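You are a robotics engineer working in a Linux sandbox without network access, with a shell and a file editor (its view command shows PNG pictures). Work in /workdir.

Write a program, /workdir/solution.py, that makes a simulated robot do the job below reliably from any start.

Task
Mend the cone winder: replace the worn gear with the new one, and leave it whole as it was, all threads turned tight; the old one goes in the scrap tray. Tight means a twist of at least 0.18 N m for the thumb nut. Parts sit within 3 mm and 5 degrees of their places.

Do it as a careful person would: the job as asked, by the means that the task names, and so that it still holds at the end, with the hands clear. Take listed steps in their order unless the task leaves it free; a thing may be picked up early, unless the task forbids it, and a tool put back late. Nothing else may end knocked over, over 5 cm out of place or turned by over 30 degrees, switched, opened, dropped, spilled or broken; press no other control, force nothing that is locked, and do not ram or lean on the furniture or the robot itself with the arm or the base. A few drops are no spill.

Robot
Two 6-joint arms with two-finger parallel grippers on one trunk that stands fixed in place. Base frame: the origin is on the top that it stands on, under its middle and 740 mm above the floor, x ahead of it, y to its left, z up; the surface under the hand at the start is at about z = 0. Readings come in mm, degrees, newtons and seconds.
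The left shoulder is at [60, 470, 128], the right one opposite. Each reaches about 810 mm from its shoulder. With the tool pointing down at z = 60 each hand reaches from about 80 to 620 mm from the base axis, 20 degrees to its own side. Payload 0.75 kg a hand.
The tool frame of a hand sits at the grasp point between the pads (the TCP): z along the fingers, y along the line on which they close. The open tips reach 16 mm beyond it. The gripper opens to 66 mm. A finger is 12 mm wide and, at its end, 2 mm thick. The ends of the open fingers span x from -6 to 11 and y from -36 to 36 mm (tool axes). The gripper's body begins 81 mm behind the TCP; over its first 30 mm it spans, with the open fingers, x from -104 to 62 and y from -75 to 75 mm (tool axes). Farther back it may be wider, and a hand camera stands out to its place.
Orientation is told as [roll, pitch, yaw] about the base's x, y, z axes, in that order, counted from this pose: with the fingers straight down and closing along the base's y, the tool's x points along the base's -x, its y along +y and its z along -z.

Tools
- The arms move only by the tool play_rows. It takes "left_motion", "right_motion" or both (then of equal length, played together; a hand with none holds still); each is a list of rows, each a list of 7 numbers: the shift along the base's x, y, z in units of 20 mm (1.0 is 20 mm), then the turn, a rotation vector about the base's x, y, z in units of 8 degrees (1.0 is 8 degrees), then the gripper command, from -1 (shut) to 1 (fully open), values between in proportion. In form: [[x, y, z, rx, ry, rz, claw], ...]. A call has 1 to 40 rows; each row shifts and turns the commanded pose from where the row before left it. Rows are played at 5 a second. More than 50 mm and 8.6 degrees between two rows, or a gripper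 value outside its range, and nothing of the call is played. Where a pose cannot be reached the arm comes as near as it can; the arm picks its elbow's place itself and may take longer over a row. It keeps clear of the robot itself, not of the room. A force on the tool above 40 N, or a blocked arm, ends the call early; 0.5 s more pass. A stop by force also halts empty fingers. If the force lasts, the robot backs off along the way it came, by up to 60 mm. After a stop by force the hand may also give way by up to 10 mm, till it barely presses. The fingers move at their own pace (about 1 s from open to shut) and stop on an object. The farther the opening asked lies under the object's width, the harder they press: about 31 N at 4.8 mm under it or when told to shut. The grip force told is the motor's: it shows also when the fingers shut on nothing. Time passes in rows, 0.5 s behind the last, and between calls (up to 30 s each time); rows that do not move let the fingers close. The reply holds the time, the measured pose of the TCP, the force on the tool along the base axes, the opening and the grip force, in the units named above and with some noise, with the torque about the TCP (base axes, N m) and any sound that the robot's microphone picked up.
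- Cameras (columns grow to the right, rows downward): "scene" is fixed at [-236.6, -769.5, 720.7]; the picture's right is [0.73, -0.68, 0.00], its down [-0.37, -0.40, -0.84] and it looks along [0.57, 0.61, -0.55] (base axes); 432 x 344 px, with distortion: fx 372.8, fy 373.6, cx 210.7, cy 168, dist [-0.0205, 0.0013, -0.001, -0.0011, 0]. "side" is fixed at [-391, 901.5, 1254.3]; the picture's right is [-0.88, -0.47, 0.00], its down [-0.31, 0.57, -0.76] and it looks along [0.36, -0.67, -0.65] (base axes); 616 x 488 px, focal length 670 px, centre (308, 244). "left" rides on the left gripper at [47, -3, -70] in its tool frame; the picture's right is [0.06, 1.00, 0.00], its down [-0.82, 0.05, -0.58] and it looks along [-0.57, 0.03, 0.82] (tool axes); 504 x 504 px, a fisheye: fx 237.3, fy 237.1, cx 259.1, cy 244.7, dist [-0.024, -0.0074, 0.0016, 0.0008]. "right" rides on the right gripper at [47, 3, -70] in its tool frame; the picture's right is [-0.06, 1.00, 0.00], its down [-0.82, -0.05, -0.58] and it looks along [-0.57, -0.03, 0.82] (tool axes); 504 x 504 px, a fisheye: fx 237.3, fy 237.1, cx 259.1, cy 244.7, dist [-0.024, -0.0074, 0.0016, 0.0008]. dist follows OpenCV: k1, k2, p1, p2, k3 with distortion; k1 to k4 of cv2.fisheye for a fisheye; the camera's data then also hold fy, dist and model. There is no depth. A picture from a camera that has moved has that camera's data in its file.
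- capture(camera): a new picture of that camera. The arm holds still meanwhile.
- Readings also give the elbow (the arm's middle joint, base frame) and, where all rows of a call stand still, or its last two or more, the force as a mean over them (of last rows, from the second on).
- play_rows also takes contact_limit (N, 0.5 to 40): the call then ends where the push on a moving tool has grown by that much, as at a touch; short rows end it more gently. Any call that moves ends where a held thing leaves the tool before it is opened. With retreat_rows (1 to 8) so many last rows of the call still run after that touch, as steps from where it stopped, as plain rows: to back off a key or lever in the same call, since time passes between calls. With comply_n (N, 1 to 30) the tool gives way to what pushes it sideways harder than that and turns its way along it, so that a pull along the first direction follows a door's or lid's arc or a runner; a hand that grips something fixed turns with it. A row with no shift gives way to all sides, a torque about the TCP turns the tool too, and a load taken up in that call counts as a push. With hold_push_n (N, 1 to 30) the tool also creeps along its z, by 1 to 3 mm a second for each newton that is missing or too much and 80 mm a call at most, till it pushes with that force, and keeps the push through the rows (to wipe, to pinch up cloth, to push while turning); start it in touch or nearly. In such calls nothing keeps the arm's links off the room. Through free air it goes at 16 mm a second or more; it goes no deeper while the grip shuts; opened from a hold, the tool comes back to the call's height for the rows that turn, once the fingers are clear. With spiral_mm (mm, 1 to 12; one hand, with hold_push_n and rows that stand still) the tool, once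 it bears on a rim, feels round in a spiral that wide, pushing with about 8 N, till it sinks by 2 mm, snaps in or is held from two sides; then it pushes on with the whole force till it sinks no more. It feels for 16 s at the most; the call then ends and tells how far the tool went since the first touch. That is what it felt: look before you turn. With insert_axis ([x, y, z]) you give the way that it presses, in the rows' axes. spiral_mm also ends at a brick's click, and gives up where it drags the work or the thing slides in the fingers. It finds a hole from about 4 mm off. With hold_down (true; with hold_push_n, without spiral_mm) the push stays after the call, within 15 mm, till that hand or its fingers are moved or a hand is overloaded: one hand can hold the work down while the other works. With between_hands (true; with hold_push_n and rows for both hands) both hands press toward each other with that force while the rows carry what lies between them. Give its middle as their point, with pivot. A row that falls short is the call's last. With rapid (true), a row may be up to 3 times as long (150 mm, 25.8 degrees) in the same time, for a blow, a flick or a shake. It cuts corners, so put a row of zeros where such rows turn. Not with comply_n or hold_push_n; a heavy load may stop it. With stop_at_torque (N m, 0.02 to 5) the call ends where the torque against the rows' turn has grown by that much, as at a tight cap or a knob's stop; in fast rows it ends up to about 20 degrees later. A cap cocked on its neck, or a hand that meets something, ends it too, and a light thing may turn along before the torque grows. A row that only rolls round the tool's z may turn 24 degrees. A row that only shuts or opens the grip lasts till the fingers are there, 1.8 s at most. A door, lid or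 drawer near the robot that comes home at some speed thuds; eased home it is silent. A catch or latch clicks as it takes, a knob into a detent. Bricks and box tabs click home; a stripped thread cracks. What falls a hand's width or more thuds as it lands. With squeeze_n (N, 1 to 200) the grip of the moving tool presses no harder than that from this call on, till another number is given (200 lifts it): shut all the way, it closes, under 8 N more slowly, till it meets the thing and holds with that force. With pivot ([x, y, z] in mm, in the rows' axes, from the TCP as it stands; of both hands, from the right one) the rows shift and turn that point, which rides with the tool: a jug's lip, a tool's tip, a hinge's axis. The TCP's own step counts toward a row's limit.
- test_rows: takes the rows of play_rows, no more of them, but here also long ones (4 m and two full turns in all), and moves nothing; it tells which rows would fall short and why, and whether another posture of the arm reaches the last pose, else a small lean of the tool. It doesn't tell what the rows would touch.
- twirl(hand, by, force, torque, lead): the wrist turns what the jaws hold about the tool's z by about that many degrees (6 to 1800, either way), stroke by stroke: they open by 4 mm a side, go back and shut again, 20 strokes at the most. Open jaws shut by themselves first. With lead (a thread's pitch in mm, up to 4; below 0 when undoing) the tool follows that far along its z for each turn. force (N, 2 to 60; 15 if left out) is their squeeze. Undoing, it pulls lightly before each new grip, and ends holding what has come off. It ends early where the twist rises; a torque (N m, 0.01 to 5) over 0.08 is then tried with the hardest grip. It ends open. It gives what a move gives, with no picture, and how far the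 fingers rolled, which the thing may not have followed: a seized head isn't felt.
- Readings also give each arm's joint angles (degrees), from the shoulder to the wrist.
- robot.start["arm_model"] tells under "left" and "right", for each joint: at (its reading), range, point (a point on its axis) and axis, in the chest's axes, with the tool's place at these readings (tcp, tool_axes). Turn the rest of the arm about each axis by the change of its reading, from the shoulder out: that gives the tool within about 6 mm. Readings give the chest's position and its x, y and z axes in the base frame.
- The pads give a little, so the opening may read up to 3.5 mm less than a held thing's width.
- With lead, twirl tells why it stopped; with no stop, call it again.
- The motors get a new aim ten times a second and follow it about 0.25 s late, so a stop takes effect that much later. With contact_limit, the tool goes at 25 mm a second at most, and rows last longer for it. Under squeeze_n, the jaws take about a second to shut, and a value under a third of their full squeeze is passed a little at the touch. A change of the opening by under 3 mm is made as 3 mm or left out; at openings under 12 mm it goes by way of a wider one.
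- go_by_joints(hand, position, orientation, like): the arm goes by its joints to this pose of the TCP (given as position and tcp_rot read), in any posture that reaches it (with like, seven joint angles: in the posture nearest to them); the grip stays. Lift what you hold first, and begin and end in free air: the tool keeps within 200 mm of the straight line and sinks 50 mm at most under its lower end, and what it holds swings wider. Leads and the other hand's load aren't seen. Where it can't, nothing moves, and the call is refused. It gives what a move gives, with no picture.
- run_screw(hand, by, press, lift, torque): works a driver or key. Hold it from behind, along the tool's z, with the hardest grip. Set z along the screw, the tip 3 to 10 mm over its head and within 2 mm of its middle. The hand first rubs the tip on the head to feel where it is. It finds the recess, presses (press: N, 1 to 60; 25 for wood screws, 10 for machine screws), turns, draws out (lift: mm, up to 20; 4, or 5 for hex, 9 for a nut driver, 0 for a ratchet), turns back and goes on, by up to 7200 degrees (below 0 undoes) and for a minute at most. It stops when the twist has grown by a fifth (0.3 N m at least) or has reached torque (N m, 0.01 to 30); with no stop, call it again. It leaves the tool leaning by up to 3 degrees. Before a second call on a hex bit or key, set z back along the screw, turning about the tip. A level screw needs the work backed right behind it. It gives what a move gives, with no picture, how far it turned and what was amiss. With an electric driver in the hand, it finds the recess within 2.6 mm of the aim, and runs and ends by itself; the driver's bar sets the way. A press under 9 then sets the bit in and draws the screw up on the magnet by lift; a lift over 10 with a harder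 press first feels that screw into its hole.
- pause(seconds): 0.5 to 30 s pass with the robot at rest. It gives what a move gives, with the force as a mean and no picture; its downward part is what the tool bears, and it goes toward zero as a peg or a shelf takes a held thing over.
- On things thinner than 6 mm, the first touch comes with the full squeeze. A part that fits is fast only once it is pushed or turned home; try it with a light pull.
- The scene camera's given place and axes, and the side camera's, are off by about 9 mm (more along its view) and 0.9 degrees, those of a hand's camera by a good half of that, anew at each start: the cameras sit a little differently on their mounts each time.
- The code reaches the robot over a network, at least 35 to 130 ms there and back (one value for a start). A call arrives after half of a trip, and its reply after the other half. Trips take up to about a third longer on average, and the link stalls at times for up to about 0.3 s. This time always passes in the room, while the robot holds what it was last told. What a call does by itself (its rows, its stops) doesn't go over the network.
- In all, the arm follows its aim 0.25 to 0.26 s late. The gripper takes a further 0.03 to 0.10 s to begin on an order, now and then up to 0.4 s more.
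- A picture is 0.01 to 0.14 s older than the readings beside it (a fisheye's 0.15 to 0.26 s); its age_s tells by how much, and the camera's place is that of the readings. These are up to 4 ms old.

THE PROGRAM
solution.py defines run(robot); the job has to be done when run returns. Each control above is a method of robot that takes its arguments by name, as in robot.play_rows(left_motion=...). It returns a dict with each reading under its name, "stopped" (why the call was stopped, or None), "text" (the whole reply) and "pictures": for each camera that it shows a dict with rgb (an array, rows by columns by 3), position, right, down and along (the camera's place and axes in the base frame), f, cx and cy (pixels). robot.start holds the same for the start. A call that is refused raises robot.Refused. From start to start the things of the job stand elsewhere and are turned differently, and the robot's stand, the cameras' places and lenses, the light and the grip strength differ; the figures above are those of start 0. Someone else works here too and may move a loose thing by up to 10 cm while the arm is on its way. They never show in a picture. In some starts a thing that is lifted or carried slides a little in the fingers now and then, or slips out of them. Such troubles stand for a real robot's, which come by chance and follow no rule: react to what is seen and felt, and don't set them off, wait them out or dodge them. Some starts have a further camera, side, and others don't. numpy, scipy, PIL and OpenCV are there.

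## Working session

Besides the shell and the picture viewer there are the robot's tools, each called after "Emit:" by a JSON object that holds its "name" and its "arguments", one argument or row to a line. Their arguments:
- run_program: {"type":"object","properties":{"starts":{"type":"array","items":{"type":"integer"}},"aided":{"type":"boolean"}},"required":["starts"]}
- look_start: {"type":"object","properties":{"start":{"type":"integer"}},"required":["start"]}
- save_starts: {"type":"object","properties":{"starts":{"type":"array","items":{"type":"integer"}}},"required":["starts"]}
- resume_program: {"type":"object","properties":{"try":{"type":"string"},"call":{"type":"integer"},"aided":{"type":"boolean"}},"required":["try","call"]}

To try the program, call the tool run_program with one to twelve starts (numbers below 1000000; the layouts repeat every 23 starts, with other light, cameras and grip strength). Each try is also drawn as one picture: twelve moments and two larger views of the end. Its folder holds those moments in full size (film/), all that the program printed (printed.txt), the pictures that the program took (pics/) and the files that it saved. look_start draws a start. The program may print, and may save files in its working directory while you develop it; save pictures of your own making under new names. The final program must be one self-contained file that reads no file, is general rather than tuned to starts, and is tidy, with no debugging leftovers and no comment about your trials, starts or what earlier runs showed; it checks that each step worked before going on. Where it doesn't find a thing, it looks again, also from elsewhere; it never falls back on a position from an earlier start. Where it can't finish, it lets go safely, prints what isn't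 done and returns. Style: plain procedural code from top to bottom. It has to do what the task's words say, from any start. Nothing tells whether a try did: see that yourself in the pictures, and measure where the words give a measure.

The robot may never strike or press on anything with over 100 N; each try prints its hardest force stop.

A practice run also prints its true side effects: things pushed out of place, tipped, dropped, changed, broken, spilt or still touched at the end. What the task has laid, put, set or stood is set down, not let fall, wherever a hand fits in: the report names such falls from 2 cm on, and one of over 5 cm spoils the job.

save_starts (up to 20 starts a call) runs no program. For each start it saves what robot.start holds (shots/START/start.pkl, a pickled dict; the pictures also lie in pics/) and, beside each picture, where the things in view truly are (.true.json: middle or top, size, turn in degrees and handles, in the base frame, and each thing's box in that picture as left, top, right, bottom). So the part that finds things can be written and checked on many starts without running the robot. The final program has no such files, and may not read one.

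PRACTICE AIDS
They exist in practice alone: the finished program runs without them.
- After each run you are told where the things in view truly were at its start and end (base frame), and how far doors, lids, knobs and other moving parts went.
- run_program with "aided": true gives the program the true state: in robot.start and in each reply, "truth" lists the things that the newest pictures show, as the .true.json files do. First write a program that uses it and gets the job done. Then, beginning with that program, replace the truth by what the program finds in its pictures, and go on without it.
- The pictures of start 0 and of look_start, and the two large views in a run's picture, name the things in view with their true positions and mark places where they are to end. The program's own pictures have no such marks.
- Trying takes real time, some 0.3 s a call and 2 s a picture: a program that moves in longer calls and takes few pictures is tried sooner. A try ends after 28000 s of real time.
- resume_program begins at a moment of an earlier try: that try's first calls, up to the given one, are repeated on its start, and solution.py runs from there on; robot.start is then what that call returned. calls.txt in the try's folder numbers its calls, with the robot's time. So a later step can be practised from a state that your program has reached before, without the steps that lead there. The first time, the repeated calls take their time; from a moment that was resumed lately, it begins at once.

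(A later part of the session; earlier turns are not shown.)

```bash
cd /workdir; cat dev/p3_arm.py
```

```text
# ---------------------------------------------------------------- the arms

HANDS = ("left", "right")
DOWN = np.diag([-1.0, 1.0, -1.0, 1.0])
JOINTS = [0, 1, 3, 4, 5, 6]
POSTURES = np.array([[-90, -90, 22, -80, 10, -180], [180, 120, 170, 80, 170, 180]])  # the joint angles that are used
ELBOW_UP = np.array([60.0, 25, 70, 0, 85, 60])
STIFFNESS = np.array([2.6, 5.0, 6.0, 0.9, 1.4, 0.4])  # N m for each degree more

session = {}  # the robot, its last reply and what has been learnt so far
arms = {}
parts = {}  # for each thing whose place is known: what it is on, and its pose on that


class Unfinished(Exception):
    """A step of the job could not be done."""


class Mishap(Unfinished):
    """A step went wrong in a way that another attempt may mend."""


def down(position, yaw=0.0, pitch=0.0):
    """The pose of a hand that points down."""
    return pose(position, (0, 0, yaw)) @ pose(turn=(0, pitch, 0)) @ DOWN


def reading(hand, name):
    return np.array(session["reply"][f"{hand}_{name}"], float)


def read_pose(hand):
    T = pose(reading(hand, "position"))
    T[:3, :3] = Rotation.from_euler("xyz", reading(hand, "tcp_rot"), degrees=True).as_matrix()
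    return T @ DOWN


def chain(hand, q):
    """The tool's pose at these joint angles, and how it changes with each."""
    arm, T, axes, points = arms[hand], np.eye(4), [], []
    turns = Rotation.from_rotvec(arm["axes"] * (q - arm["at"])[:, None], degrees=True).as_matrix()
    for axis, point, R in zip(arm["axes"], arm["points"], turns):
        axes.append(T[:3, :3] @ axis)
        points.append(apply(T, point))
        T = T @ np.r_[np.c_[R, point - R @ point], [[0, 0, 0, 1]]]
    T = T @ arm["tool"]
    return T, np.r_[np.radians(np.cross(axes, T[:3, 3] - points)).T, np.transpose(axes)]


def solve(hand, goal, q, damping=0.02):
    """The joint angles near q that bring the tool to the goal."""
    weights = np.array([1, 1, 1, 3, 3, 3.0])
    for _ in range(12):
        T, J = chain(hand, q)
        J = J * weights[:, None]
        step = np.linalg.solve(J.T @ J + damping * np.eye(6), J.T @ (gap(T, goal) * weights))
        q = q + step / max(1.0, np.abs(step).max() / 15)
        if np.abs(step).max() < 0.003:
            break
    return q


def set_up_arm(hand):
    start = session["reply"]
    model, chest = start["arm_model"][hand], np.array(start["chest position"])
    tool = pose(chest + model["tcp"])
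    tool[:3, :3] = Rotation.from_matrix(np.transpose(model["tool_axes"])).as_matrix()
    at, mount = np.array(model["at"])[JOINTS], inv(read_pose(hand)) @ camera_pose(start["pictures"][hand])
    arms[hand] = {
        "range": np.clip(np.array(model["range"])[JOINTS].T + [[3], [-3]], *POSTURES),
        "at": at, "axes": unit(np.array(model["axis"])[JOINTS]), "points": np.array(model["point"])[JOINTS] + chest,
        "tool": tool, "q": at, "aim": at.copy(), "rows": 0, "claw": 1.0, "lessons": np.zeros(6),
        "sag": np.array([0, 0, -0.4, 0, 0, 0.1]), "friction": np.array([0.15, 0.3, 0.42, 0.15, 0.18, 0.2]),
        "spin": np.sign(np.array(model["axis"][-1]) @ tool[:3, 2]), "mount": mount, "given mount": mount, "finger mount": mount,
    }


def use(tool, **arguments):
    """Calls one of the robot's tools and takes in the readings."""
    session["reply"] = getattr(session["robot"], tool)(**arguments)
    session["snaps"] += "snap" in session["reply"]["text"]
    for hand in HANDS:
        arms[hand]["q"] = solve(hand, read_pose(hand), reading(hand, "joint angles")[JOINTS])
    return session["reply"]


def pose_at(hand, q):
    """Where in the room the hand truly is when its joints read q."""
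    return arms[hand]["frame"] @ chain(hand, q + arms[hand]["offsets"])[0]


def hand_pose(hand):
    return pose_at(hand, arms[hand]["q"])


def joints_for(hand, goal, near):
    arm = arms[hand]
    return solve(hand, inv(arm["frame"]) @ goal, near + arm["offsets"]) - arm["offsets"]


def posture(hand, goal):
    """The joint angles for a pose in the room with the elbow up, or None where the arm has none."""
    arm, q = arms[hand], ELBOW_UP.copy()
    for _ in range(2):
        seen = (inv(pose_at(hand, q)) @ goal)[:3, 0]
        q[5] = wrapped(q[5] + arm["spin"] * np.degrees(np.arctan2(seen[1], seen[0])))
        q = joints_for(hand, goal, q)
    q[5] = wrapped(q[5])
    miss = gap(pose_at(hand, q), goal)
    return q if size(miss) < 0.5 and (q > arm["range"][0]).all() and (q < arm["range"][1]).all() else None


def row_of(hand, step):
    return [*(np.array(step[:3]) / 20), *(np.array(step[3:]) / 8), arms[hand]["claw"]]


def play(hand, rows, **options):
    for first in range(0, len(rows), 40):
        reply = use("play_rows", **{hand + "_motion": [[float(v) for v in row] for row in rows[first:first + 40]]}, **options)
        if reply["stopped"] or "out of reach" in reply["text"]:
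            return reply["stopped"] or "out of reach"
    return None


def leads(hand, q):
    """By how many degrees each joint's aim has to lead it: to bear the arm's weight, and to overcome its friction."""
    load = abs(np.degrees(chain(hand, q)[1][2, 1])) * np.eye(6)[1]
    return arms[hand]["sag"] - 0.003 * load, arms[hand]["friction"] + 0.0018 * load


def aim_at(hand, aims, most=8.4, **options):
    """Sends the joints' aims through these angles. Returns why the arm was stopped, if it was."""
    arm, rows = arms[hand], []
    poses = [chain(hand, aim)[0] for aim in [arm["aim"], *aims]]
    for before, after in zip(poses, poses[1:]):
        step = gap(before, after)
        pieces = int(max(size(step[:3]) / 48, size(step[3:]) / most)) + 1
        rows += [row_of(hand, step / pieces)] * pieces
    stopped = play(hand, rows, **options)
    arm["aim"], arm["rows"] = (arm["q"], np.inf) if stopped else (aims[-1], arm["rows"] + len(rows))
    return stopped


def steer(hand, path, free=True, force=(0, 0, 0), **options):
    """Takes the arm through these joint angles, one set a row, building up this force (N) along the way.

    A joint that is to move is led by its friction, one that is to stand is not. Moves in free air teach the leads.
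    """
    arm, aims = arms[hand], []
    first, mark, heading = arm["q"], arm["q"], np.zeros(6)
    torques = np.degrees(chain(hand, first + arm["offsets"])[1][:3]).T @ (np.array(force) @ arm["frame"][:3, :3]) / 1000
    for number, q in enumerate(path):
        going = np.abs(q - mark) > 0.08
        heading, mark = np.where(going, np.sign(q - mark), heading), np.where(going, q, mark)
        sag, friction = leads(hand, q)
        aims.append(q + sag + heading * friction + torques / STIFFNESS * (number + 1) / len(path))
    stopped = aim_at(hand, aims, **options)
    if free and not stopped:
        telling = heading * (path[-1] - [first, *path][max(len(path) - 3, 0)]) > 0.6
        arm["lessons"] += telling
        lesson = telling * np.clip(path[-1] - arm["q"], -0.7, 0.7) * np.maximum(0.1, 1 / (arm["lessons"] + 3))
        arm["sag"], arm["friction"] = arm["sag"] + lesson, np.maximum(arm["friction"] + 0.3 * heading * lesson, 0.05)
    return stopped


def follow(hand, poses, **options):
    check_hold(hand)
    path = [arms[hand]["q"]]
    for goal in poses:
        path.append(joints_for(hand, goal, path[-1]))
        if size(gap(pose_at(hand, path[-1]), goal)) > 2 or abs(path[-1][5]) > 174:
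            raise Mishap(f"the way is out of the {hand} arm's reach")
    return steer(hand, path[1:], **options)


def line(hand, start, goal, speed):
    """Poses along the straight way, at most speed mm apart and closer at both ends. The wrist keeps to its range."""
    step, rolls = gap(start, goal), np.zeros(2)
    if size(step[3:]) > 8:
        ends = [posture(hand, T) for T in (start, goal)]
        rolls = arms[hand]["spin"] * np.array([arms[hand]["q"][5] if q is None else q[5] for q in ends])
        start = start @ pose(turn=-rolls[0] * Z)
        step = gap(start, goal @ pose(turn=-rolls[1] * Z))
    count = max(size(step[:3]) / speed, (size(step[3:]) + abs(rolls[1] - rolls[0])) / 6)
    if count <= 1:
        return [goal]
    share = np.linspace(0, 1, int(np.ceil(1.25 * count)) + 2)[1:]
    share -= 0.25 * np.sin(2 * np.pi * share) / (2 * np.pi)
    return [moved(start, step * s) @ pose(turn=(rolls[0] + s * (rolls[1] - rolls[0])) * Z) for s in share]


def go(hand, *goals, speed=28.0):
    """Moves through free air, by way of each goal in turn."""
    path, start = [], hand_pose(hand)
    for goal in goals:
        path += line(hand, start, goal, speed)
        start = goal
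    stopped = follow(hand, path)
    if stopped:
        raise Mishap(f"the {hand} arm was stopped on its way ({stopped})")


def levers(hand, at):
    """Where a point of the tool's frame is, and how each joint shifts it and turns the tool, for each degree."""
    arm = arms[hand]
    T, J = chain(hand, arm["q"] + arm["offsets"])
    R = arm["frame"][:3, :3]
    swings = np.cross(np.radians(J[3:].T), T[:3, :3] @ at).T
    return apply(arm["frame"] @ T, at), np.r_[R @ (J[:3] + swings), R @ J[3:]]


def sink(hand, depth):
    """Lowers the hand by the shoulder alone. Friction locks the other joints, so it does not stray sideways."""
    arm, step = arms[hand], -depth / levers(hand, np.zeros(3))[1][2, 1]
    sag, friction = leads(hand, arm["q"])
    aims = np.tile(arm["aim"], (int(abs(depth) / 2.5) + 2, 1))
    aims[:, 1] = arm["q"][1] + sag[1] + np.sign(step) * friction[1] + np.linspace(0, step, len(aims) + 1)[1:]
    stopped = aim_at(hand, aims)
    if stopped:
        raise Mishap(f"the {hand} arm was stopped ({stopped})")


def trim(hand, goal, at, short=0.0, across=0.45, along=1.3, about=1.5):
    """Brings a point of the tool's frame to its place at the goal, or so many mm short of it on the shoulder's arc.

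    The shoulder sets the height and the wrist the rest. The joints stick and then jump by a mm or more, so a joint
    that is a little off backs away and comes again, till the point is near enough.
    """
    arm, used, back_off = arms[hand], [1, 3, 4, 5], np.array([0, 0.8, 0, 0.8, 0.9, 1.0])
    planned, idle = joints_for(hand, goal, arm["q"]), back_off == 0
    for attempt in range(24):
        point, J = levers(hand, at)
        miss = np.r_[apply(goal, at) - point, gap(hand_pose(hand), goal)[5]]
        step = np.zeros(6)
        step[used] = np.linalg.solve(J[np.ix_([0, 1, 2, 5], used)], miss)
        step[1] += short / J[2, 1]
        errors = np.linalg.norm(J[:3], axis=0) * np.abs(step) / (1 + 0.04 * attempt)
        astray = size(errors[3:5]) > across
        wanted = np.r_[0, errors[1] > along, 0, astray & (errors[3:5] > 0.6 * across), abs(miss[3]) > about * (1 + 0.04 * attempt)]
        if attempt and not wanted.any():
            log("trim", attempt, errors[[1, 3, 4]], miss)
            return
        target, heading = np.where(idle, planned, arm["q"] + wanted * step), wanted * np.sign(step)
        near = heading * (np.abs(step) < back_off)
        if near[1]:
            heading[1] = near[1] = np.sign(-J[2, 1])
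        sag, friction = leads(hand, target)
        before, there = target + sag - near * (back_off + friction), target + sag + heading * friction
        stopped = aim_at(hand, [before, before, there, there] * int(wanted.any()) + [target + sag])
        if stopped:
            raise Mishap(f"the {hand} arm was stopped ({stopped})")
        arm["sag"] += (0.15 * wanted + 0.08 * idle) * np.clip(target - arm["q"], -0.5, 0.5)
    log("trim failed", errors, miss)


def arrive(hand, goal, at, short=0.0, **limits):
    """Comes down on a pose from just above it, finely."""
    q = joints_for(hand, goal, arms[hand]["q"])
    q[1] += (short + 6) / levers(hand, at)[1][2, 1]
    above = pose_at(hand, q)
    if hand_pose(hand)[2, 3] > above[2, 3] + 14:
        go(hand, raised(above, 9), speed=16)
    for _ in range(3):
        go(hand, above, speed=5)
        miss = gap(hand_pose(hand), above)
        if size(miss[:2]) < 3 and size(miss[3:]) < 1.2:
            break
    trim(hand, goal, at, short, **limits)


def set_opening(hand, width):
    arms[hand]["claw"] = float(np.clip(width / 33 - 1, -1, 1))
    play(hand, [row_of(hand, np.zeros(6))])
    return float(reading(hand, "width"))


def swing(hand, goal):
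    """Goes through free air by the joints. After that the commanded pose is known exactly."""
    arm = arms[hand]
    q = joints_for(hand, goal, arm["q"])
    aim = q + leads(hand, q)[0]
    T = chain(hand, aim)[0]
    orientation = Rotation.from_matrix((T @ DOWN)[:3, :3]).as_euler("xyz", degrees=True)
    use("go_by_joints", hand=hand, position=T[:3, 3].tolist(), orientation=orientation.tolist(),
        like=np.insert(aim, 2, 0).tolist())
    arm["aim"], arm["rows"] = aim, 0


def relax(hand):
    """Lets the arm rest where it is, pushing on nothing."""
    steer(hand, [arms[hand]["q"]], free=False)


def roll(hand, angle, speed=20.0, **options):
    """Turns the wrist's last joint alone; above 0 is clockwise, seen from behind the hand."""
    arm = arms[hand]
    turns = np.linspace(0, arm["spin"] * angle, int(np.ceil(abs(angle) / speed)) + 1)[1:]
    return aim_at(hand, [arm["aim"] + turn * np.eye(6)[5] for turn in turns], 24, **options)


def twist(hand, angle, centre, **options):
    """Like roll, but about a line through this point of the tool's frame, which the wrist keeps in its place."""
    arm, (point, J), aims = arms[hand], levers(hand, centre), []
    for turn in np.linspace(0, arm["spin"] * angle, int(np.ceil(abs(angle) / 8.25)) + 1)[1:]:
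        step = turn * np.eye(6)[5]
        step[3:5] = np.linalg.solve(J[:2, 3:5], (point - apply(pose_at(hand, arm["q"] + step), centre))[:2])
        aims.append(arm["aim"] + step)
    return aim_at(hand, aims, **options)
```

```bash
cd /workdir; cat dev/p5_handle.py
```

```text
# ---------------------------------------------------------------- moving among the things

TIP = np.array([3.6, 0, 16.0])  # the middle of the fingertips in the tool's frame
BODY = np.concatenate([s["corners"] for s in finger_shape(66)[-2:]])
SHOVED = 1.5  # by how many mm the winder may have slid on the board when it was touched
USUAL_YAW = {"left": 90.0, "right": -80.0}
SIDE = {"left": 1, "right": -1}


def tips(place, yaw, pitch=0.0):
    """The pose of a hand whose fingertips are at this place."""
    return down(place, yaw, pitch) @ pose(-TIP)


def yaw_of(T):
    return float(np.degrees(np.arctan2(-T[0, 1], T[1, 1])))


def separation(one, two, least):
    """How far apart two things are at least, if that is less than least. Each is given by its solids and its pose."""
    T = inv(one[1]) @ two[1]
    back, middles, radii = inv(T), apply(T, [b["middle"] for b in two[0]]), np.array([b["radius"] for b in two[0]])
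    for a in one[0]:
        for number in np.flatnonzero(np.linalg.norm(middles - a["middle"], axis=1) - radii - a["radius"] < least):
            b = two[0][number]
            apart = [((apply(M, far["corners"]) @ near["normals"].T).min(0) - near["offsets"]).max()
                     for near, far, M in ((a, b, T), (b, a, back))]
            least = min(least, max(apart))
    return least


def is_clear(hand, poses, margin, width=None, leave_out=None):
    """Whether the hand, with what it holds, keeps this far from everything else at all these poses."""
    own = [(finger_shape(width or float(reading(hand, "width"))), np.eye(4))]
    own += [(SHAPES[name], part["pose"]) for name, part in parts.items() if part["on"] == hand]
    things = [(SHAPES[name], frame_of(name)) for name in parts if name not in ("board", leave_out) and place_of(name) != hand]
    things += [(SURROUNDINGS, np.eye(4)), (TRUNK, arms[hand]["frame"])]
    things += [(finger_shape(float(reading(other(hand), "width"))), hand_pose(other(hand)))]
    return all(separation((solids, T @ local), thing, margin) >= margin for T in poses for solids, local in own for thing in things)


def within_reach(hand, *poses):
    return all(posture(hand, T) is not None for T in poses)


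def travel(hand, goal):
    """Goes to a pose in free air: straight up or down, across at a height that is clear and within reach, and to the pose."""
    start = hand_pose(hand)
    low, level = sorted((start[2, 3], goal[2, 3]))
    for margin in (14, 7, 2):
        for height in [*np.arange(level, 280, 10), *np.arange(level - 10, low, -10), low]:
            ends = [raised(T, height - T[2, 3]) for T in (start, goal)]
            corners = [T for T, end in zip(ends, (start, goal)) if abs(height - end[2, 3]) > 1]
            spare = [raised(T, 5) for T in corners]
            if is_clear(hand, ends, margin) and within_reach(hand, *spare) and is_clear(hand, line(hand, *ends, 18), margin):
                log("travel", hand, start[:3, 3].round(), goal[:3, 3].round(), round(yaw_of(goal)), "at", round(height))
                go(hand, *corners, goal)
                if arms[hand]["rows"] > 400:  # the commanded pose strays a little with every row, and more at a stop
                    swing(hand, goal)
                return
    raise Mishap(f"the {hand} hand has no clear way")


def stand_aside(hand):
    goal = down((20, SIDE[hand] * 230, 195), USUAL_YAW[hand] / 2)
    if size(gap(hand_pose(hand), goal)) > 25:
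        travel(hand, goal)


def lower(hand, goal, speed=4.0, **options):
    """Moves the hand straight to a pose, giving way to what it meets. Returns how far above it the hand stays."""
    stopped = follow(hand, line(hand, hand_pose(hand), goal, speed), free=False, **options)
    if stopped:
        raise Mishap(f"the {hand} arm was stopped ({stopped})")
    return hand_pose(hand)[2, 3] - goal[2, 3]


def touch_down(hand, goal):
    """Lowers the hand till it, or what it holds, bears on what is expected at this pose."""
    return any(lower(hand, raised(goal, -depth)) > 1.5 for depth in (2, 5, 8, 11))


def view_of(hand, place, turn):
    """A pose within reach from which the hand's camera looks down on a place, or on one as near to it as it can."""
    shoulder = apply(arms[hand]["frame"], arms[hand]["points"][1])
    for share in np.arange(0, 0.4, 0.06):
        for height in (130, 155, 180):
            for more in (0, 45, -45, 90, -90, 180):
                above = np.r_[place + share * (shoulder[:2] - place), height]
                view = down(above, USUAL_YAW[hand] + turn + more) @ pose((-35, 0, 0))
                if within_reach(hand, view, raised(view, 25)) and is_clear(hand, [view], 15):
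                    return view
    return None


def reach_view(hand, view):
    try:
        travel(hand, view)
    except Mishap as trouble:
        check_hold(hand)
        print(f"Looking from elsewhere, as {trouble}")
        return False
    return True


def locate(hand, name):
    """Looks for a part: where it was last, around there, and then all over the hand's side. Returns whether it was found.

    What is like the part from afar is looked at again from straight above.
    """
    last = middle_of(name, frame_of(name))[:2] if name in parts else session["last seen"].get(name)
    places = [] if last is None else [last + shift for shift in ((0, 0), (-70, 70), (70, -70), (70, 70), (-70, -70))]
    places += [np.array([x, SIDE[hand] * y]) for x, y in ((-20, 210), (20, 330), (130, 150), (-110, 90), (100, 0), (-110, 330))]
    hints = []
    if not load_of(hand):
        set_opening(hand, 66)
    while places:
        place = places.pop(0)
        view = view_of(hand, place, 50 * SIDE[hand] * -sum(size(hint - place) < 30 for hint in hints[:-1]))
        if view is None or not reach_view(hand, view):
            continue
        pic = look(hand)
        if name in parts and confirm(pic, name):
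            return True
        found = search(pic, name, place)
        if found:
            sure, holder, T = found
            hint = middle_of(name, T)[:2]
            if sure:
                note(name, holder, T)
                if holder == "base" or size(hint - place) < 45:
                    return True
            if sum(size(hint - earlier) < 30 for earlier in hints) < 3 and len(hints) < 9:
                hints.append(hint)
                places.insert(0, hint)
    return False


# ---------------------------------------------------------------- taking and putting the parts

# A grip: the point between the pads in the part's frame, how far the fingertips go past it, the opening before and
# while it is held, the yaws of the hand (None for any) and the least and the most that it may lean from the part's axis.
Grip = namedtuple("Grip", "centre depth opening width yaws leans")
GEAR_GRIPS = [Grip((0, 0, 17), 6, 44, 20.7, None, (0, 50)), Grip((0, 0, 4), 4, 66, 61.5, None, (60, 180))]
GRIPS = {  # the first grip is the one for fitting the part, a second serves to stand it up
    "worn gear": GEAR_GRIPS, "new gear": GEAR_GRIPS,
    "bridge": [Grip((0, 22, 6.5), 4, 50, 29.4, (90, -90), (0, 60))],
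    "nut": [Grip((0, 0, 10), 6, 44, 25.7, None, (0, 180))],
    "head": [Grip((0, 0, 14.5), 5, 56, 34.8, None, (0, 120))],
    "crank": [Grip((0, 0, 12), 5, 44, 25.0, (90, -90), (0, 60)), Grip((0, 38.1, 41), 4, 36, 15.5, (0, 180), (30, 120))],
}
MOST_LEAN = {"worn gear": 30, "new gear": 14, "bridge": 14, "nut": 4, "head": 20, "crank": 24}  # in the fingers, for fitting
HAND_FOR = {"worn gear": "right", "new gear": "right", "bridge": "left", "nut": "left", "head": "right", "crank": "left"}
PARKING = {"worn gear": (-10, -180), "new gear": (-10, -180), "bridge": (130, 120), "nut": (70, 215), "head": (100, -160),
           "crank": (-10, 205)}


def holding(grip, yaw, pitch=0.0):
    """The pose, in a part's frame, of a hand that has this grip on it."""
    return tips(grip.centre, yaw, pitch) @ pose(grip.depth * Z)


def choose_grip(hand, name):
    """A grip and the hand's pose for it in the part's frame: as upright as may be, within reach and clear of other things."""
    T, choices = frame_of(name), []
    fingertips = [TIP + (x, y, 0) for x in (-5, 5) for y in (-15, 15)]
    for number, grip in enumerate(GRIPS[name]):
        lean = np.degrees(np.arctan2(T[2, 1], T[2, 0])) if angle_between(T[:3, 2], Z) > 20 else USUAL_YAW[hand] - yaw_of(T)
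        for yaw in grip.yaws or lean + np.arange(0, 360, 15):
            for pitch in [p for p in range(-175, 181, 5) if grip.leans[0] <= abs(p) <= grip.leans[1]]:
                at = T @ holding(grip, yaw, pitch)
                tilt, slant = angle_between(at[:3, 2], -Z), abs(90 - angle_between(at[:3, 1], Z))
                at = raised(at, max(0, lowest(T, CORNERS[name]) + 2 - lowest(at, fingertips)))
                if tilt < 56 and slant < 32 and lowest(at, BODY) > MAT_Z + 7:
                    cost = max(tilt, abs(pitch)) + 0.5 * slant + 0.1 * abs(wrapped(yaw_of(at) - USUAL_YAW[hand])) + 30 * number
                    choices.append((cost, grip, at))
    choices.sort(key=lambda choice: choice[0])
    for margin, tried in ((7, choices[:40]), (2, choices)):
        for _, grip, at in tried:
            way = [at, raised(at, 15), at @ pose(-20 * Z), at @ pose(-55 * Z)]
            if is_clear(hand, way, margin, grip.opening, name) and within_reach(hand, way[0], way[-1], raised(at, 45)):
                return grip, inv(T) @ at
    return None


def shut(hand, name, grip):
    arms[hand]["grip"] = grip
    found = set_opening(hand, 0)
    status(hand, "shut " + name)
    if place_of(name) == "base":
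        session["drift"] = SHOVED
    session["untouched"].discard(name)
    if abs(found - grip.width) > max(1.5, 0.07 * grip.width):
        set_opening(hand, grip.opening)
        lose(name)
        raise Mishap(f"the fingers shut to {found:.0f} mm on the {name}")


def close_on(hand, name, grip, local):
    """Comes down on a part, checking on the way where it is, and shuts the fingers on it."""
    set_opening(hand, grip.opening)
    travel(hand, frame_of(name) @ local @ pose(-55 * Z))
    for back in (55, 20):
        if back < 55:
            go(hand, frame_of(name) @ local @ pose(-back * Z), speed=14)
        pic, before = look(hand), frame_of(name)
        if place_of(name) == "room":
            if not confirm(pic, name):
                raise Mishap(f"the {name} is not where it was")
            spun = turn_of(inv(before) @ frame_of(name))[2]
            local = pose(turn=-spun * Z) @ local if name in ROUND else local
    arrive(hand, frame_of(name) @ local, TIP, across=0.8)
    shut(hand, name, grip)
    T = inv(hand_pose(hand)) @ frame_of(name)
    parts[name] = {"on": hand, "pose": moved(T, -apply(T, grip.centre)[1] * Y)}


def has_dropped(hand):
    """Whether a part that the hand is to hold has left its fingers."""
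    return load_of(hand) is not None and reading(hand, "width") < 10


def check_hold(hand):
    if has_dropped(hand):
        raise Mishap(f"the {load_of(hand)} has slipped out of the fingers")


def fit_held(pic, name):
    """Fits a held part where it was in the fingers; failing that, also turned between them and slid a little or far."""
    before = frame_of(name)
    about = hand_pose(pic["hand"]) @ pose(TIP - 4 * Z)
    spin = 4 if name == "crank" else 0.7  # the fingers do not square up a round hub
    best = refit(pic, name, before, about, (1.5, 0.5, 1.5, 0.7, 2, spin))
    little = [about[:3, :3] @ (x, 0, z) for x in (0, -7, 7) for z in (0, 6)]
    far = [-slide * before[:3, 2] for slide in range(10, int(np.ptp(CORNERS[name][:, 2])) - 15, 4)]
    for slides in (little, far):
        if best[1] < 0.7 and slides:
            guesses = [about @ pose(turn=tilt * Y) @ inv(about) @ moved(before, slide) for slide in slides for tilt in (0, -9, 9, -20, 20)]
            fits = [refit(pic, name, guess, about, (4, 0.7, 6, 5, 7, spin), (16, 10, 6, 3, 2, 2)) for guess in guesses]
            found = max(fits, key=lambda found: found[1] * min(found[0], 60))
            best = found if found[1] > best[1] + 0.1 else best
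    return best


def check_grip(hand, name):
    """Looks how a part sits in the fingers, and where the hand is. Returns whether it is held well enough to be fitted."""
    pic = look(hand)
    check_hold(hand)
    count, share, T = fit_held(pic, name)
    log("grip", name, count, round(share, 2), gap(parts[name]["pose"], inv(hand_pose(hand)) @ T), round(angle_between(T[:3, 2], -hand_pose(hand)[:3, 2])))
    note(name, hand, T)
    upright = angle_between(parts[name]["pose"][:3, 2], -Z) < MOST_LEAN[name]
    as_meant = hand == HAND_FOR[name] and abs(reading(hand, "width") - GRIPS[name][0].width) < 2.5
    return upright and as_meant and share > 0.35


def carrying(hand, name, T, yaw):
    """The hand's pose that puts the held part at pose T; a round part is turned so that the hand has this yaw."""
    back = inv(parts[name]["pose"])
    return T @ pose(turn=(yaw - yaw_of(T @ back) if name in ROUND else 0) * Z) @ back


def let_go(hand, name, holder):
    """Opens the fingers and draws them back till they are past the part."""
    relax(hand)
    within = TIP[2] - lowest(parts[name]["pose"], CORNERS[name])
    note(name, holder, frame_of(name))
    set_opening(hand, arms[hand]["grip"].opening)
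    go(hand, hand_pose(hand) @ pose(-max(35, within + 8) * Z), speed=12)


def set_down(hand, name, goal, into=None):
    """Carries the held part to where the hand has this pose, till it bears."""
    local = parts[name]["pose"]
    travel(hand, raised(goal, 16))
    check_grip(hand, name)
    if into and not confirm(look(hand), into):
        raise Mishap(f"the {into} is not where it was")
    goal = raised(goal, lowest(goal @ local, CORNERS[name]) - lowest(goal @ parts[name]["pose"], CORNERS[name]))
    if size(gap(local, parts[name]["pose"])[3:]) > 6:
        raise Mishap(f"the {name} has turned in the fingers")
    go(hand, raised(goal, 4), speed=5)
    if not touch_down(hand, goal):
        raise Mishap(f"the {name} did not come to rest")
    status(hand, "down " + name)


def standing(hand, name):
    """The turn in which to put the held part down: as nearly upright as the hand can lean for over the board."""
    first = arms[hand]["grip"] == GRIPS[name][0]
    upright, back = pose(turn=RESTS[name][0][0] if first else np.zeros(3)), inv(parts[name]["pose"])
    _, across, fingers = (upright @ back)[:3, :3].T
    axis = across * np.copysign(1, np.cross(fingers, -Z) @ across)
    for short in range(0, 180, 3):
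        T = pose(turn=short * axis) @ upright
        if lowest(T @ back, BODY) > lowest(T, CORNERS[name]) + 7 and angle_between((T @ back)[:3, 2], -Z) < 56:
            return T, first and short < 4
    raise Mishap(f"the {name} cannot be put down as it is held")


def parking_place(hand, name, turn):
    """The hand's pose that puts the held part, turned so, on a free place of the board which its own hand can reach."""
    back, owner = inv(parts[name]["pose"]), HAND_FOR[name]
    yaws = [yaw_of(hand_pose(hand))] + [USUAL_YAW[hand] + more for more in (0, 90, -90, 180)]
    spins = [yaw - yaw_of(turn @ back) for yaw in yaws] if name != "bridge" else [0, 180, 90, -90]
    places = [np.array([x, y]) for x in range(-50, 191, 15) for y in range(-405, 256, 15)]
    for place in sorted(places, key=lambda place: size(place - PARKING[name])):
        if not within_reach(owner, down((*place, 90), USUAL_YAW[owner])):
            continue
        for spin in spins:
            T = pose(turn=spin * Z) @ turn
            T = moved(T, np.r_[place - middle_of(name, T)[:2], MAT_Z - lowest(T, CORNERS[name])])
            x, y = apply(T, CORNERS[name])[:, :2].T
            goal, on_board = T @ back, x.min() > -68 and x.max() < 198 and y.max() < 272
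            if on_board and is_clear(hand, [raised(goal, 12)], 20, arms[hand]["grip"].opening) and within_reach(hand, goal, raised(goal, 80)):
                return goal
    raise Unfinished(f"there is no free place for the {name}")


def park(hand, name):
    """Stands the held part on the board. One that has to settle by itself must be looked for afresh."""
    turn, steady = standing(hand, name)
    set_down(hand, name, parking_place(hand, name, turn))
    let_go(hand, name, "room")
    if not steady:
        lose(name)


def make_way(hand, name):
    """Readies a hand for a part: it puts down any other, and the other hand, if empty, stands aside."""
    if not load_of(other(hand)):
        stand_aside(other(hand))
    if load_of(hand) not in (None, name):
        park(hand, load_of(hand))


def find(name):
    """Finds a part that is lost, with whichever hand's camera."""
    for hand in (HAND_FOR.get(name, "right"), other(HAND_FOR.get(name, "right"))):
        if name not in parts:
            make_way(hand, name)
            locate(hand, name)
    if name not in parts:
        raise Unfinished(f"the {name} was not found")


def lift_clear(hand, name):
    """Lifts the held part off the ground, or slowly and straight off its pin."""
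    off, start = off_seat(name, frame_of(name)), hand_pose(hand)
    rise = max(12, ENTRIES[name] + 10 - off[2]) if size(off[:2]) < 6 else 12
    for height in [height for height in (6, 16, 32) if height < rise - 8] + [rise]:
        lower(hand, raised(start, height))


def take(name):
    """Gets a part into its own hand, or into the other if only that can get at it. Returns the hand."""
    for hand in (HAND_FOR[name], other(HAND_FOR[name])):
        if place_of(name) not in HANDS:
            make_way(hand, name)
            choice = (place_of(name) == "base" or locate(hand, name)) and choose_grip(hand, name)
            if choice:
                close_on(hand, name, *choice)
    if place_of(name) not in HANDS:
        raise Unfinished(f"neither hand can get at the {name}" if name in parts else f"the {name} was not found")
    lift_clear(place_of(name), name)
    return place_of(name)


def fetch(name):
    """Gets a part into its own hand, held well. One that has fallen over, or lies out of reach, is first put down aright."""
    for _ in range(6):
        hand = take(name)
        if check_grip(hand, name):
            return make_way(hand, name)
        park(hand, name)
    raise Unfinished(f"the {name} could not be stood up")


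FEELING = [(0, 0)] + [radius * np.array([np.cos(a), np.sin(a)]) for radius in (1.2, 2.4) for a in np.arange(6) * np.pi / 3]


def height_over_seat(name):
    return (frame_of(name) - SEATS[name])[2, 3]


def seating(name, yaw, height, shift=(0, 0)):
    return carrying(HAND_FOR[name], name, moved(frame_of("base") @ SEATS[name], np.r_[shift, height]), yaw)


def thread(name, yaw):
    """Brings the held part's hole over the end of its pin or shaft and a few mm down it."""
    hand, entry = HAND_FOR[name], ENTRIES[name]
    travel(hand, seating(name, yaw, entry + 20))
    if not check_grip(hand, name):
        raise Mishap(f"the {name} has turned in the fingers")
    arrive(hand, seating(name, yaw, entry), parts[name]["pose"][:3, 3], 9, across=1.2, along=2)
    for shift in FEELING:
        if not check_grip(hand, name):
            raise Mishap(f"the {name} has turned in the fingers")
        trim(hand, seating(name, yaw, entry, shift), parts[name]["pose"][:3, 3], 3, about=0.4 if name == "bridge" else 1.5)
        log("over", name, off_seat(name, frame_of(name))); truth(name, "base")
        for _ in range(2):
            if height_over_seat(name) > entry - 2.5:
                sink(hand, height_over_seat(name) - entry + 4)
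                log("sunk", name, off_seat(name, frame_of(name)), reading(hand, "force"))
        if height_over_seat(name) < entry - 2:
            return
        relax(hand)
        sink(hand, -4)
    raise Mishap(f"the {name} did not go onto its pin")


def leave_seated(name):
    """Lets go of a part on the winder and looks whether it sits in its place."""
    hand, session["drift"] = HAND_FOR[name], SHOVED
    let_go(hand, name, "base")
    count, share, T = fit_seated(look(hand), name)
    off = off_seat(name, T)
    log("seated", name, count, round(share, 2), off); truth(name, "base")
    if share < 0.3:
        lose(name)
        raise Mishap(f"the {name} is not seen in its place")
    if convincing(name, count, share) and (size(off[:3]) > 2.6 or size(off[3:]) > 4):
        note(name, "base", T)
        raise Mishap(f"the {name} does not sit in its place")
    parts[name]["pose"] = SEATS[name]
```

```bash
cd /workdir; cat dev/p6_job.py dev/hooks.py
```

```text
# ---------------------------------------------------------------- the steps of the job


def begin():
    """Finds the winder and calibrates both arms on it."""
    seated = ["worn gear", "bridge", "nut", "head", "crank"]
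    session.update({"untouched": set(seated[1:]), "errors": np.zeros(39), "sightings": [], "drift": 0.03, "last seen": {}})
    parts.update({name: {"on": "room", "pose": np.eye(4)} for name in ("board", "base")})
    parts.update({name: {"on": "base", "pose": SEATS[name]} for name in seated})
    winder = guess_winder(list(session["robot"].start["pictures"].values()), pose((260, 20, 0)), 180, np.arange(-30, 31, 5))
    for arm in arms.values():
        arm.update({"frame": inv(winder), "first frame": inv(winder), "offsets": np.zeros(6), "grip": GRIPS["nut"][0]})
    go("left", down((60, 230, 215)))
    get_bearings("right", [down((20, -70, 200)), down((20, -70, 190), -45), down((0, -90, 190), -85, 25),
                           down((0, -70, 185), 60), down((0, -80, 185), 170)])
    stand_aside("right")
    get_bearings("left", [down((20, 40, 215)), down((0, 60, 190), -100), down((20, 60, 190), 45), down((0, 40, 175), 85, 20)])


def steady_winder(hand):
    """Presses the winder down by its nut, since it is light enough to come up with what is pulled off it."""
    local = tips((0, 4, 84.6), 85, 20) if hand == "left" else tips((0, -4, 85.5), -85, 35)
    set_opening(hand, 16)
    travel(hand, raised(frame_of("base") @ local, 18))
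    look(hand)
    arrive(hand, raised(frame_of("base") @ local, 3), TIP, across=1.5, along=2)
    if not touch_down(hand, frame_of("base") @ local):
        raise Mishap(f"the {hand} hand did not meet the nut")
    follow(hand, [hand_pose(hand)] * 2, free=False, force=(0, 0, -12))
    status(hand, "steady")


def pull_off(name, yaw, pitch):
    """Pulls the head or the crank off its shaft and stands it on the board."""
    hand, helper, grip = HAND_FOR[name], other(HAND_FOR[name]), GRIPS[name][0]
    find(name)
    if place_of(name) == "base":
        if size(hand_pose(hand)[:2, 3]) < 170:
            stand_aside(hand)
        steady_winder(helper)
        close_on(hand, name, grip, holding(grip, yaw, pitch))
        start = hand_pose(hand)
        for force in (12, 18, 24, 30):
            if lower(hand, raised(start, 26), 5, force=force * Z) > -8:
                break
        status(hand, "pull")
        relax(hand)
        check_grip(hand, name)
        if height_over_seat(name) < LOOSE[name]:
            let_go(hand, name, "base")
            raise Mishap(f"the {name} does not come off")
        relax(helper)
        go(helper, hand_pose(helper) @ pose(-60 * Z), speed=14)
        stand_aside(helper)
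    park(take(name), name)


STROKE = 330  # degrees by which the wrist turns the nut at a time
PITCH = 1.25  # mm by which it moves along its thread in a full turn


def nut_yaw(hand, wrist):
    """The yaw of a hand over the nut whose last joint is at this angle, counted clockwise."""
    goal = frame_of("base") @ SEATS["nut"] @ holding(GRIPS["nut"][0], 0)
    return arms[hand]["spin"] * joints_for(hand, goal, ELBOW_UP)[5] + yaw_of(goal) - wrist


def grip_seated_nut(hand, wrist):
    """Shuts the fingers on the nut on its pin, with the wrist at this angle."""
    grip, yaw = GRIPS["nut"][0], nut_yaw(hand, wrist)

    def goal():
        return pose(frame_of("nut")[:3, 3]) @ holding(grip, yaw)

    set_opening(hand, grip.opening)
    near = size(apply(hand_pose(hand), TIP) - apply(goal(), TIP)) < 8
    if near:
        roll(hand, wrist - arms[hand]["spin"] * arms[hand]["q"][5])
    else:
        travel(hand, raised(goal(), 25))
    pic = look(hand)
    count, share, T = max((fit_seated(pic, "nut", 0, height) for height in (0, 2.5, 5, 7.5)), key=lambda found: found[0])
    log("nut at", count, round(share, 2), off_seat("nut", T), round(height_over_seat("nut"), 1))
    if share < 0.25:
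        lose("nut")
        raise Mishap("the nut is not on its pin")
    if share > 0.5:
        parts["nut"]["pose"] = raised(SEATS["nut"], np.clip(off_seat("nut", T)[2], 0, LOOSE["nut"]))
    (trim if near else arrive)(hand, goal(), TIP, across=0.9, along=1.8, about=5)
    shut(hand, "nut", grip)


def turn_nut(hand, angle):
    """Turns the nut on its pin, clockwise if the angle is above 0. Returns the twist in N m that it then resists with,
    which includes the wrist's own friction of up to 0.1."""
    stopped = twist(hand, angle, TIP)
    if stopped:
        raise Mishap(f"the nut did not turn ({stopped})")
    parts["nut"]["pose"] = raised(SEATS["nut"], np.clip(height_over_seat("nut") - angle / 360 * PITCH, 0, LOOSE["nut"]))
    session["drift"] = SHOVED
    DEV.setdefault("twists", []).append(round(float(-reading(hand, "moment") @ read_pose(hand)[:3, 2]), 2))
    return -reading(hand, "moment") @ read_pose(hand)[:3, 2]


def follows_a_pull(hand, start):
    """Whether what the hand holds comes up from where the hand had this pose, when it is pulled lightly."""
    relax(hand)
    sink(hand, -10)
    status(hand, "pull")
    relax(hand)
    return hand_pose(hand)[2, 3] > start[2, 3] + 4


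def take_nut_off(hand):
    """Undoes the nut stroke by stroke till it follows a light pull, and stands it on the board."""
    find("nut")
    make_way(hand, "nut")
    for _ in range(12):
        if place_of("nut") != "base":
            return park(take("nut"), "nut")
        grip_seated_nut(hand, STROKE / 2)
        start, held = hand_pose(hand), inv(hand_pose(hand)) @ frame_of("nut")
        for _ in range(3):
            turn_nut(hand, -STROKE / 3)
            status(hand, "twisted")
            if height_over_seat("nut") > LOOSE["nut"] - 1.5 and follows_a_pull(hand, start):
                parts["nut"] = {"on": hand, "pose": moved(held, -held[1, 3] * Y)}
                break
        relax(hand)
    raise Mishap("the nut does not come off")


def start_nut(hand):
    """Sets the nut on its pin and gives it the first turn."""
    fetch("nut")
    thread("nut", nut_yaw(hand, -STROKE / 2))
    relax(hand)
    sink(hand, 2)
    start = hand_pose(hand)
    stopped = twist(hand, STROKE, apply(parts["nut"]["pose"], GRIPS["nut"][0].centre), stop_at_torque=0.25)
    status(hand, "twisted"); truth("nut")
    if stopped or follows_a_pull(hand, start):
        raise Mishap("the nut did not take the thread")
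    parts["nut"] = {"on": "base", "pose": raised(SEATS["nut"], LOOSE["nut"] - PITCH)}


def tighten_nut(hand):
    """Turns the nut on in small steps, till the fingers are about to slip over its flutes. Returns whether it came tight."""
    grip_seated_nut(hand, 0)
    twists = [0.0]
    while len(twists) < 24 and sorted(twists)[-2:][0] < 0.38:
        twists.append(turn_nut(hand, 2))
    log("tighten", np.array(twists)); DEV["twists"] = []
    relax(hand)
    return sorted(twists)[-2] > 0.31


def put_nut_on(hand):
    """Runs the nut down in short steps, so that the fingers do not slip far when it bears, and then turns it tight."""
    find("nut")
    make_way(hand, "nut")
    if place_of("nut") != "base":
        start_nut(hand)
    for _ in range(12):
        grip_seated_nut(hand, -STROKE / 2)
        DEV["twists"] = []
        bears = any(turn_nut(hand, 20) > 0.22 for _ in range(STROKE // 20))
        status(hand, f"twisted {DEV['twists']}")
        relax(hand)
        if bears and tighten_nut(hand):
            return leave_seated("nut")
    raise Mishap("the nut does not come tight")


def press_on(name):
    """Presses the head or the crank onto its shaft, harder and harder till it snaps home."""
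    hand, snaps = HAND_FOR[name], session["snaps"]
    find(name)
    make_way(hand, name)
    choice = place_of(name) == "base" and choose_grip(hand, name)
    if choice:
        close_on(hand, name, *choice)
    else:
        fetch(name)
        thread(name, USUAL_YAW[hand])
    for force in range(6, 55, 6):
        snapped = session["snaps"] > snaps
        lower(hand, seating(name, USUAL_YAW[hand], 0), 3, force=-force * Z)
        status(hand, f"press {force} {height_over_seat(name):.1f}")
        if snapped or size(reading(hand, "force")) > 31:
            break
    if session["snaps"] == snaps and follows_a_pull(hand, hand_pose(hand)):
        raise Mishap(f"the {name} did not snap home")
    leave_seated(name)


def take_bridge_off(hand):
    """Lifts the bridge off and rests it on the board. The hand stays on it till it goes back."""
    fetch("bridge")
    set_down(hand, "bridge", parking_place(hand, "bridge", np.eye(4)))
    relax(hand)


def is_scrapped():
    middle = apply(inv(frame_of("tray")), middle_of("worn gear", frame_of("worn gear")))
    return np.abs(middle[:2]).max() < 25 and middle[2] < 28


def scrap_worn_gear(hand):
    find("worn gear")
    find("tray")
    if place_of("worn gear") == "room" and is_scrapped() and not choose_grip(hand, "worn gear"):
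        return
    fetch("worn gear")
    if not locate(hand, "tray"):
        raise Mishap("the tray was not found")
    set_down(hand, "worn gear", carrying(hand, "worn gear", frame_of("tray") @ pose(4 * Z), USUAL_YAW[hand]), "tray")
    let_go(hand, "worn gear", "room")
    if not (confirm(look(hand), "worn gear") and is_scrapped()):
        raise Mishap("the worn gear is not seen in the tray")


def fit_loose(name):
    """Puts the new gear or the bridge in its place."""
    hand = HAND_FOR[name]
    fetch(name)
    thread(name, USUAL_YAW[hand])
    for height in np.arange(ENTRIES[name] - 12, 3, -12):
        lower(hand, seating(name, USUAL_YAW[hand], height))
    touch_down(hand, seating(name, USUAL_YAW[hand], 0))
    status(hand, f"in {height_over_seat(name):.1f}")
    if height_over_seat(name) > 5:
        raise Mishap(f"the {name} does not go down")
    leave_seated(name)


def finish(hand):
    """Makes sure that the worn gear is still in the tray, and takes the hands away."""
    make_way(hand, "tray")
    if not (locate(hand, "tray") and locate(hand, "worn gear") and is_scrapped()):
        scrap_worn_gear(hand)
    stand_aside(hand)


# ---------------------------------------------------------------- the job


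def recover():
    """After a mishap: notes what has left the fingers, and takes the empty hands out of the way."""
    for hand in HANDS:
        relax(hand)
        if has_dropped(hand):
            lose(load_of(hand))
    for hand in sorted(HANDS, key=lambda hand: -hand_pose(hand)[2, 3]):
        if not load_of(hand):
            set_opening(hand, arms[hand]["grip"].opening)
            if hand_pose(hand)[2, 3] < 170:
                lower(hand, raised(hand_pose(hand), 30), 8)
            stand_aside(hand)


def persist(step, *arguments):
    """Does a step, going on from wherever a mishap leaves it."""
    for attempt in range(8):
        try:
            if attempt:
                recover()
            return step(*arguments)
        except (Mishap, session["robot"].Refused, np.linalg.LinAlgError) as trouble:
            print(f"Mishap: {trouble}")
    raise Unfinished("it went wrong too often")


def give_up():
    """Puts down what the hands hold and takes them away, as far as that can be done."""
    for hand in HANDS:
        for action in (recover, lambda: load_of(hand) and park(hand, load_of(hand)), lambda: stand_aside(hand)):
            try:
                action()
            except (Unfinished, session["robot"].Refused, np.linalg.LinAlgError) as trouble:
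                print(f"While letting go: {trouble}")


STEPS = [
    ("find the winder", begin),
    ("find the new gear", find, "new gear"),
    ("find the scrap tray", find, "tray"),
    ("take the head off", pull_off, "head", -85, 30),
    ("take the crank off", pull_off, "crank", 90, 10),
    ("take the nut off", take_nut_off, "left"),
    ("take the bridge off", take_bridge_off, "left"),
    ("put the worn gear in the tray", scrap_worn_gear, "right"),
    ("put the new gear in", fit_loose, "new gear"),
    ("put the bridge back", fit_loose, "bridge"),
    ("put the nut back and turn it tight", put_nut_on, "left"),
    ("put the head back", press_on, "head"),
    ("put the crank back", press_on, "crank"),
    ("check the tray and take the hands away", finish, "right"),
]


def run(robot):
    session.update(robot=robot, reply=robot.start, snaps=0)
    for hand in HANDS:
        set_up_arm(hand)
    for number, (_, step, *arguments) in enumerate(STEPS):
        try:
            persist(step, *arguments)
        except Unfinished as trouble:
            give_up()
            print(f"Stopped, as {trouble}. Not done: " + "; ".join(title for title, *_ in STEPS[number:]) + ".")
            return
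    print("The cone winder is mended, and the worn gear is in the scrap tray.")


import pickle
np.set_printoptions(precision=2, suppress=True, linewidth=200)
KEPT = []
DEV = {"from": None, "step": 0, "truth": True, "until": None}
import builtins
def log(*a):
    with open("log.txt", "a") as f: builtins.print(f"[{session['reply']['clock']:.0f}]", *a, file=f)
def print(*a):
    log(*a); builtins.print(f"[{session['reply']['clock']:.0f}]", str(a[0])[:150])
def keep(pic):
    n = len(KEPT); KEPT.append(n)
    d = {k: v for k, v in pic.items() if k not in ("image", "fingers", "rgb")}
    d["png"] = cv2.imencode(".png", pic["rgb"])[1]
    d["width"] = float(reading(pic["hand"], "width")); d["parts"] = {k: dict(v) for k, v in parts.items()}; d["clock"] = session["reply"]["clock"]
    d["widths"] = {h: float(reading(h, "width")) for h in HANDS}; d["untouched"] = set(session["untouched"]); d["q"] = arms[pic["hand"]]["q"]; d["hands"] = {h: hand_pose(h) for h in HANDS}; d["truth"] = session["reply"].get("truth")
    pickle.dump(d, open(f"k{session['reply']['clock']:06.1f}_{n}.pkl", "wb"))
def status(hand, tag=""):
    r = session["reply"]; T = hand_pose(hand)
    log(tag, hand, T[:3, 3], turn_of(T @ inv(DOWN)), "F", r[hand + "_force"], "M", r[hand + "_moment"], "w", r[hand + "_width"], r[hand + "_grasp_force"], r["stopped"], [l for l in r["text"].split("\n") if not l.startswith(("left_", "right_", "chest", "clock", "left joints", "right joints", "truth"))])
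def truth(*names):
    if "truth" not in session["robot"].start or not DEV["truth"]: return
    r = session["robot"].capture(camera="side" if "side" in session["robot"].start["pictures"] or DEV.get("side") else "scene")
    for t in r.get("truth", {"things": []})["things"] if isinstance(r.get("truth"), dict) else r.get("truth", []):
        if "centre" in t and any(n in t["name"] for n in names): log("TRUE", t["name"], t["centre"], t.get("yaw"), t.get("tilt"))
def save_state(tag):
    pickle.dump(({h: {**a, "grip": tuple(a["grip"])} for h, a in arms.items()}, parts, {k: v for k, v in session.items() if k not in ("robot", "reply")}), open(f"state_{tag}.pkl", "wb")); log("STATE", tag, session["reply"]["clock"])
TRACE = []
_use = use
def use(tool, **arguments):
    r = _use(tool, **arguments)
    TRACE.append({"tool": tool, "args": arguments, "reply": {k: v for k, v in r.items() if k not in ("pictures", "truth")}, "q": {h: arms[h]["q"].copy() for h in HANDS}, "true": {h: hand_pose(h) for h in HANDS}, "aim": {h: arms[h]["aim"].copy() for h in HANDS}})
    return r
def save_trace():
    pickle.dump((TRACE, {h: {**a, "grip": None} for h, a in arms.items()}), open("trace.pkl", "wb"))
def load_state(robot, path):
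    session.update(robot=robot, reply=robot.start)
    a, p, *s = pickle.load(open(path, "rb")); arms.update(a); parts.update(p); session.update(*s)
    for h in HANDS: arms[h]["grip"] = Grip(*arms[h]["grip"])
_persist = persist
def persist(step, *arguments):
    DEV["step"] += 1
    if DEV["from"] and DEV["step"] <= DEV["from"][1]: return
    if DEV["until"] and DEV["step"] > DEV["until"]: return
    if step is not begin: log("STEP", DEV["step"], step.__name__, *arguments)
    _persist(step, *arguments); save_state(DEV["step"])
_run = run
def run(robot):
    global set_up_arm
    if DEV["from"]:
        set_up_arm = lambda h: h == "right" and load_state(robot, f"/workdir/runs/{DEV['from'][0]}/state_{DEV['from'][1]}.pkl")
    try: _run(robot)
    finally: save_trace()
def mean_force(hand):
    play(hand, [row_of(hand, np.zeros(6))] * 3); return session["reply"].get(hand + "_mean force")
```

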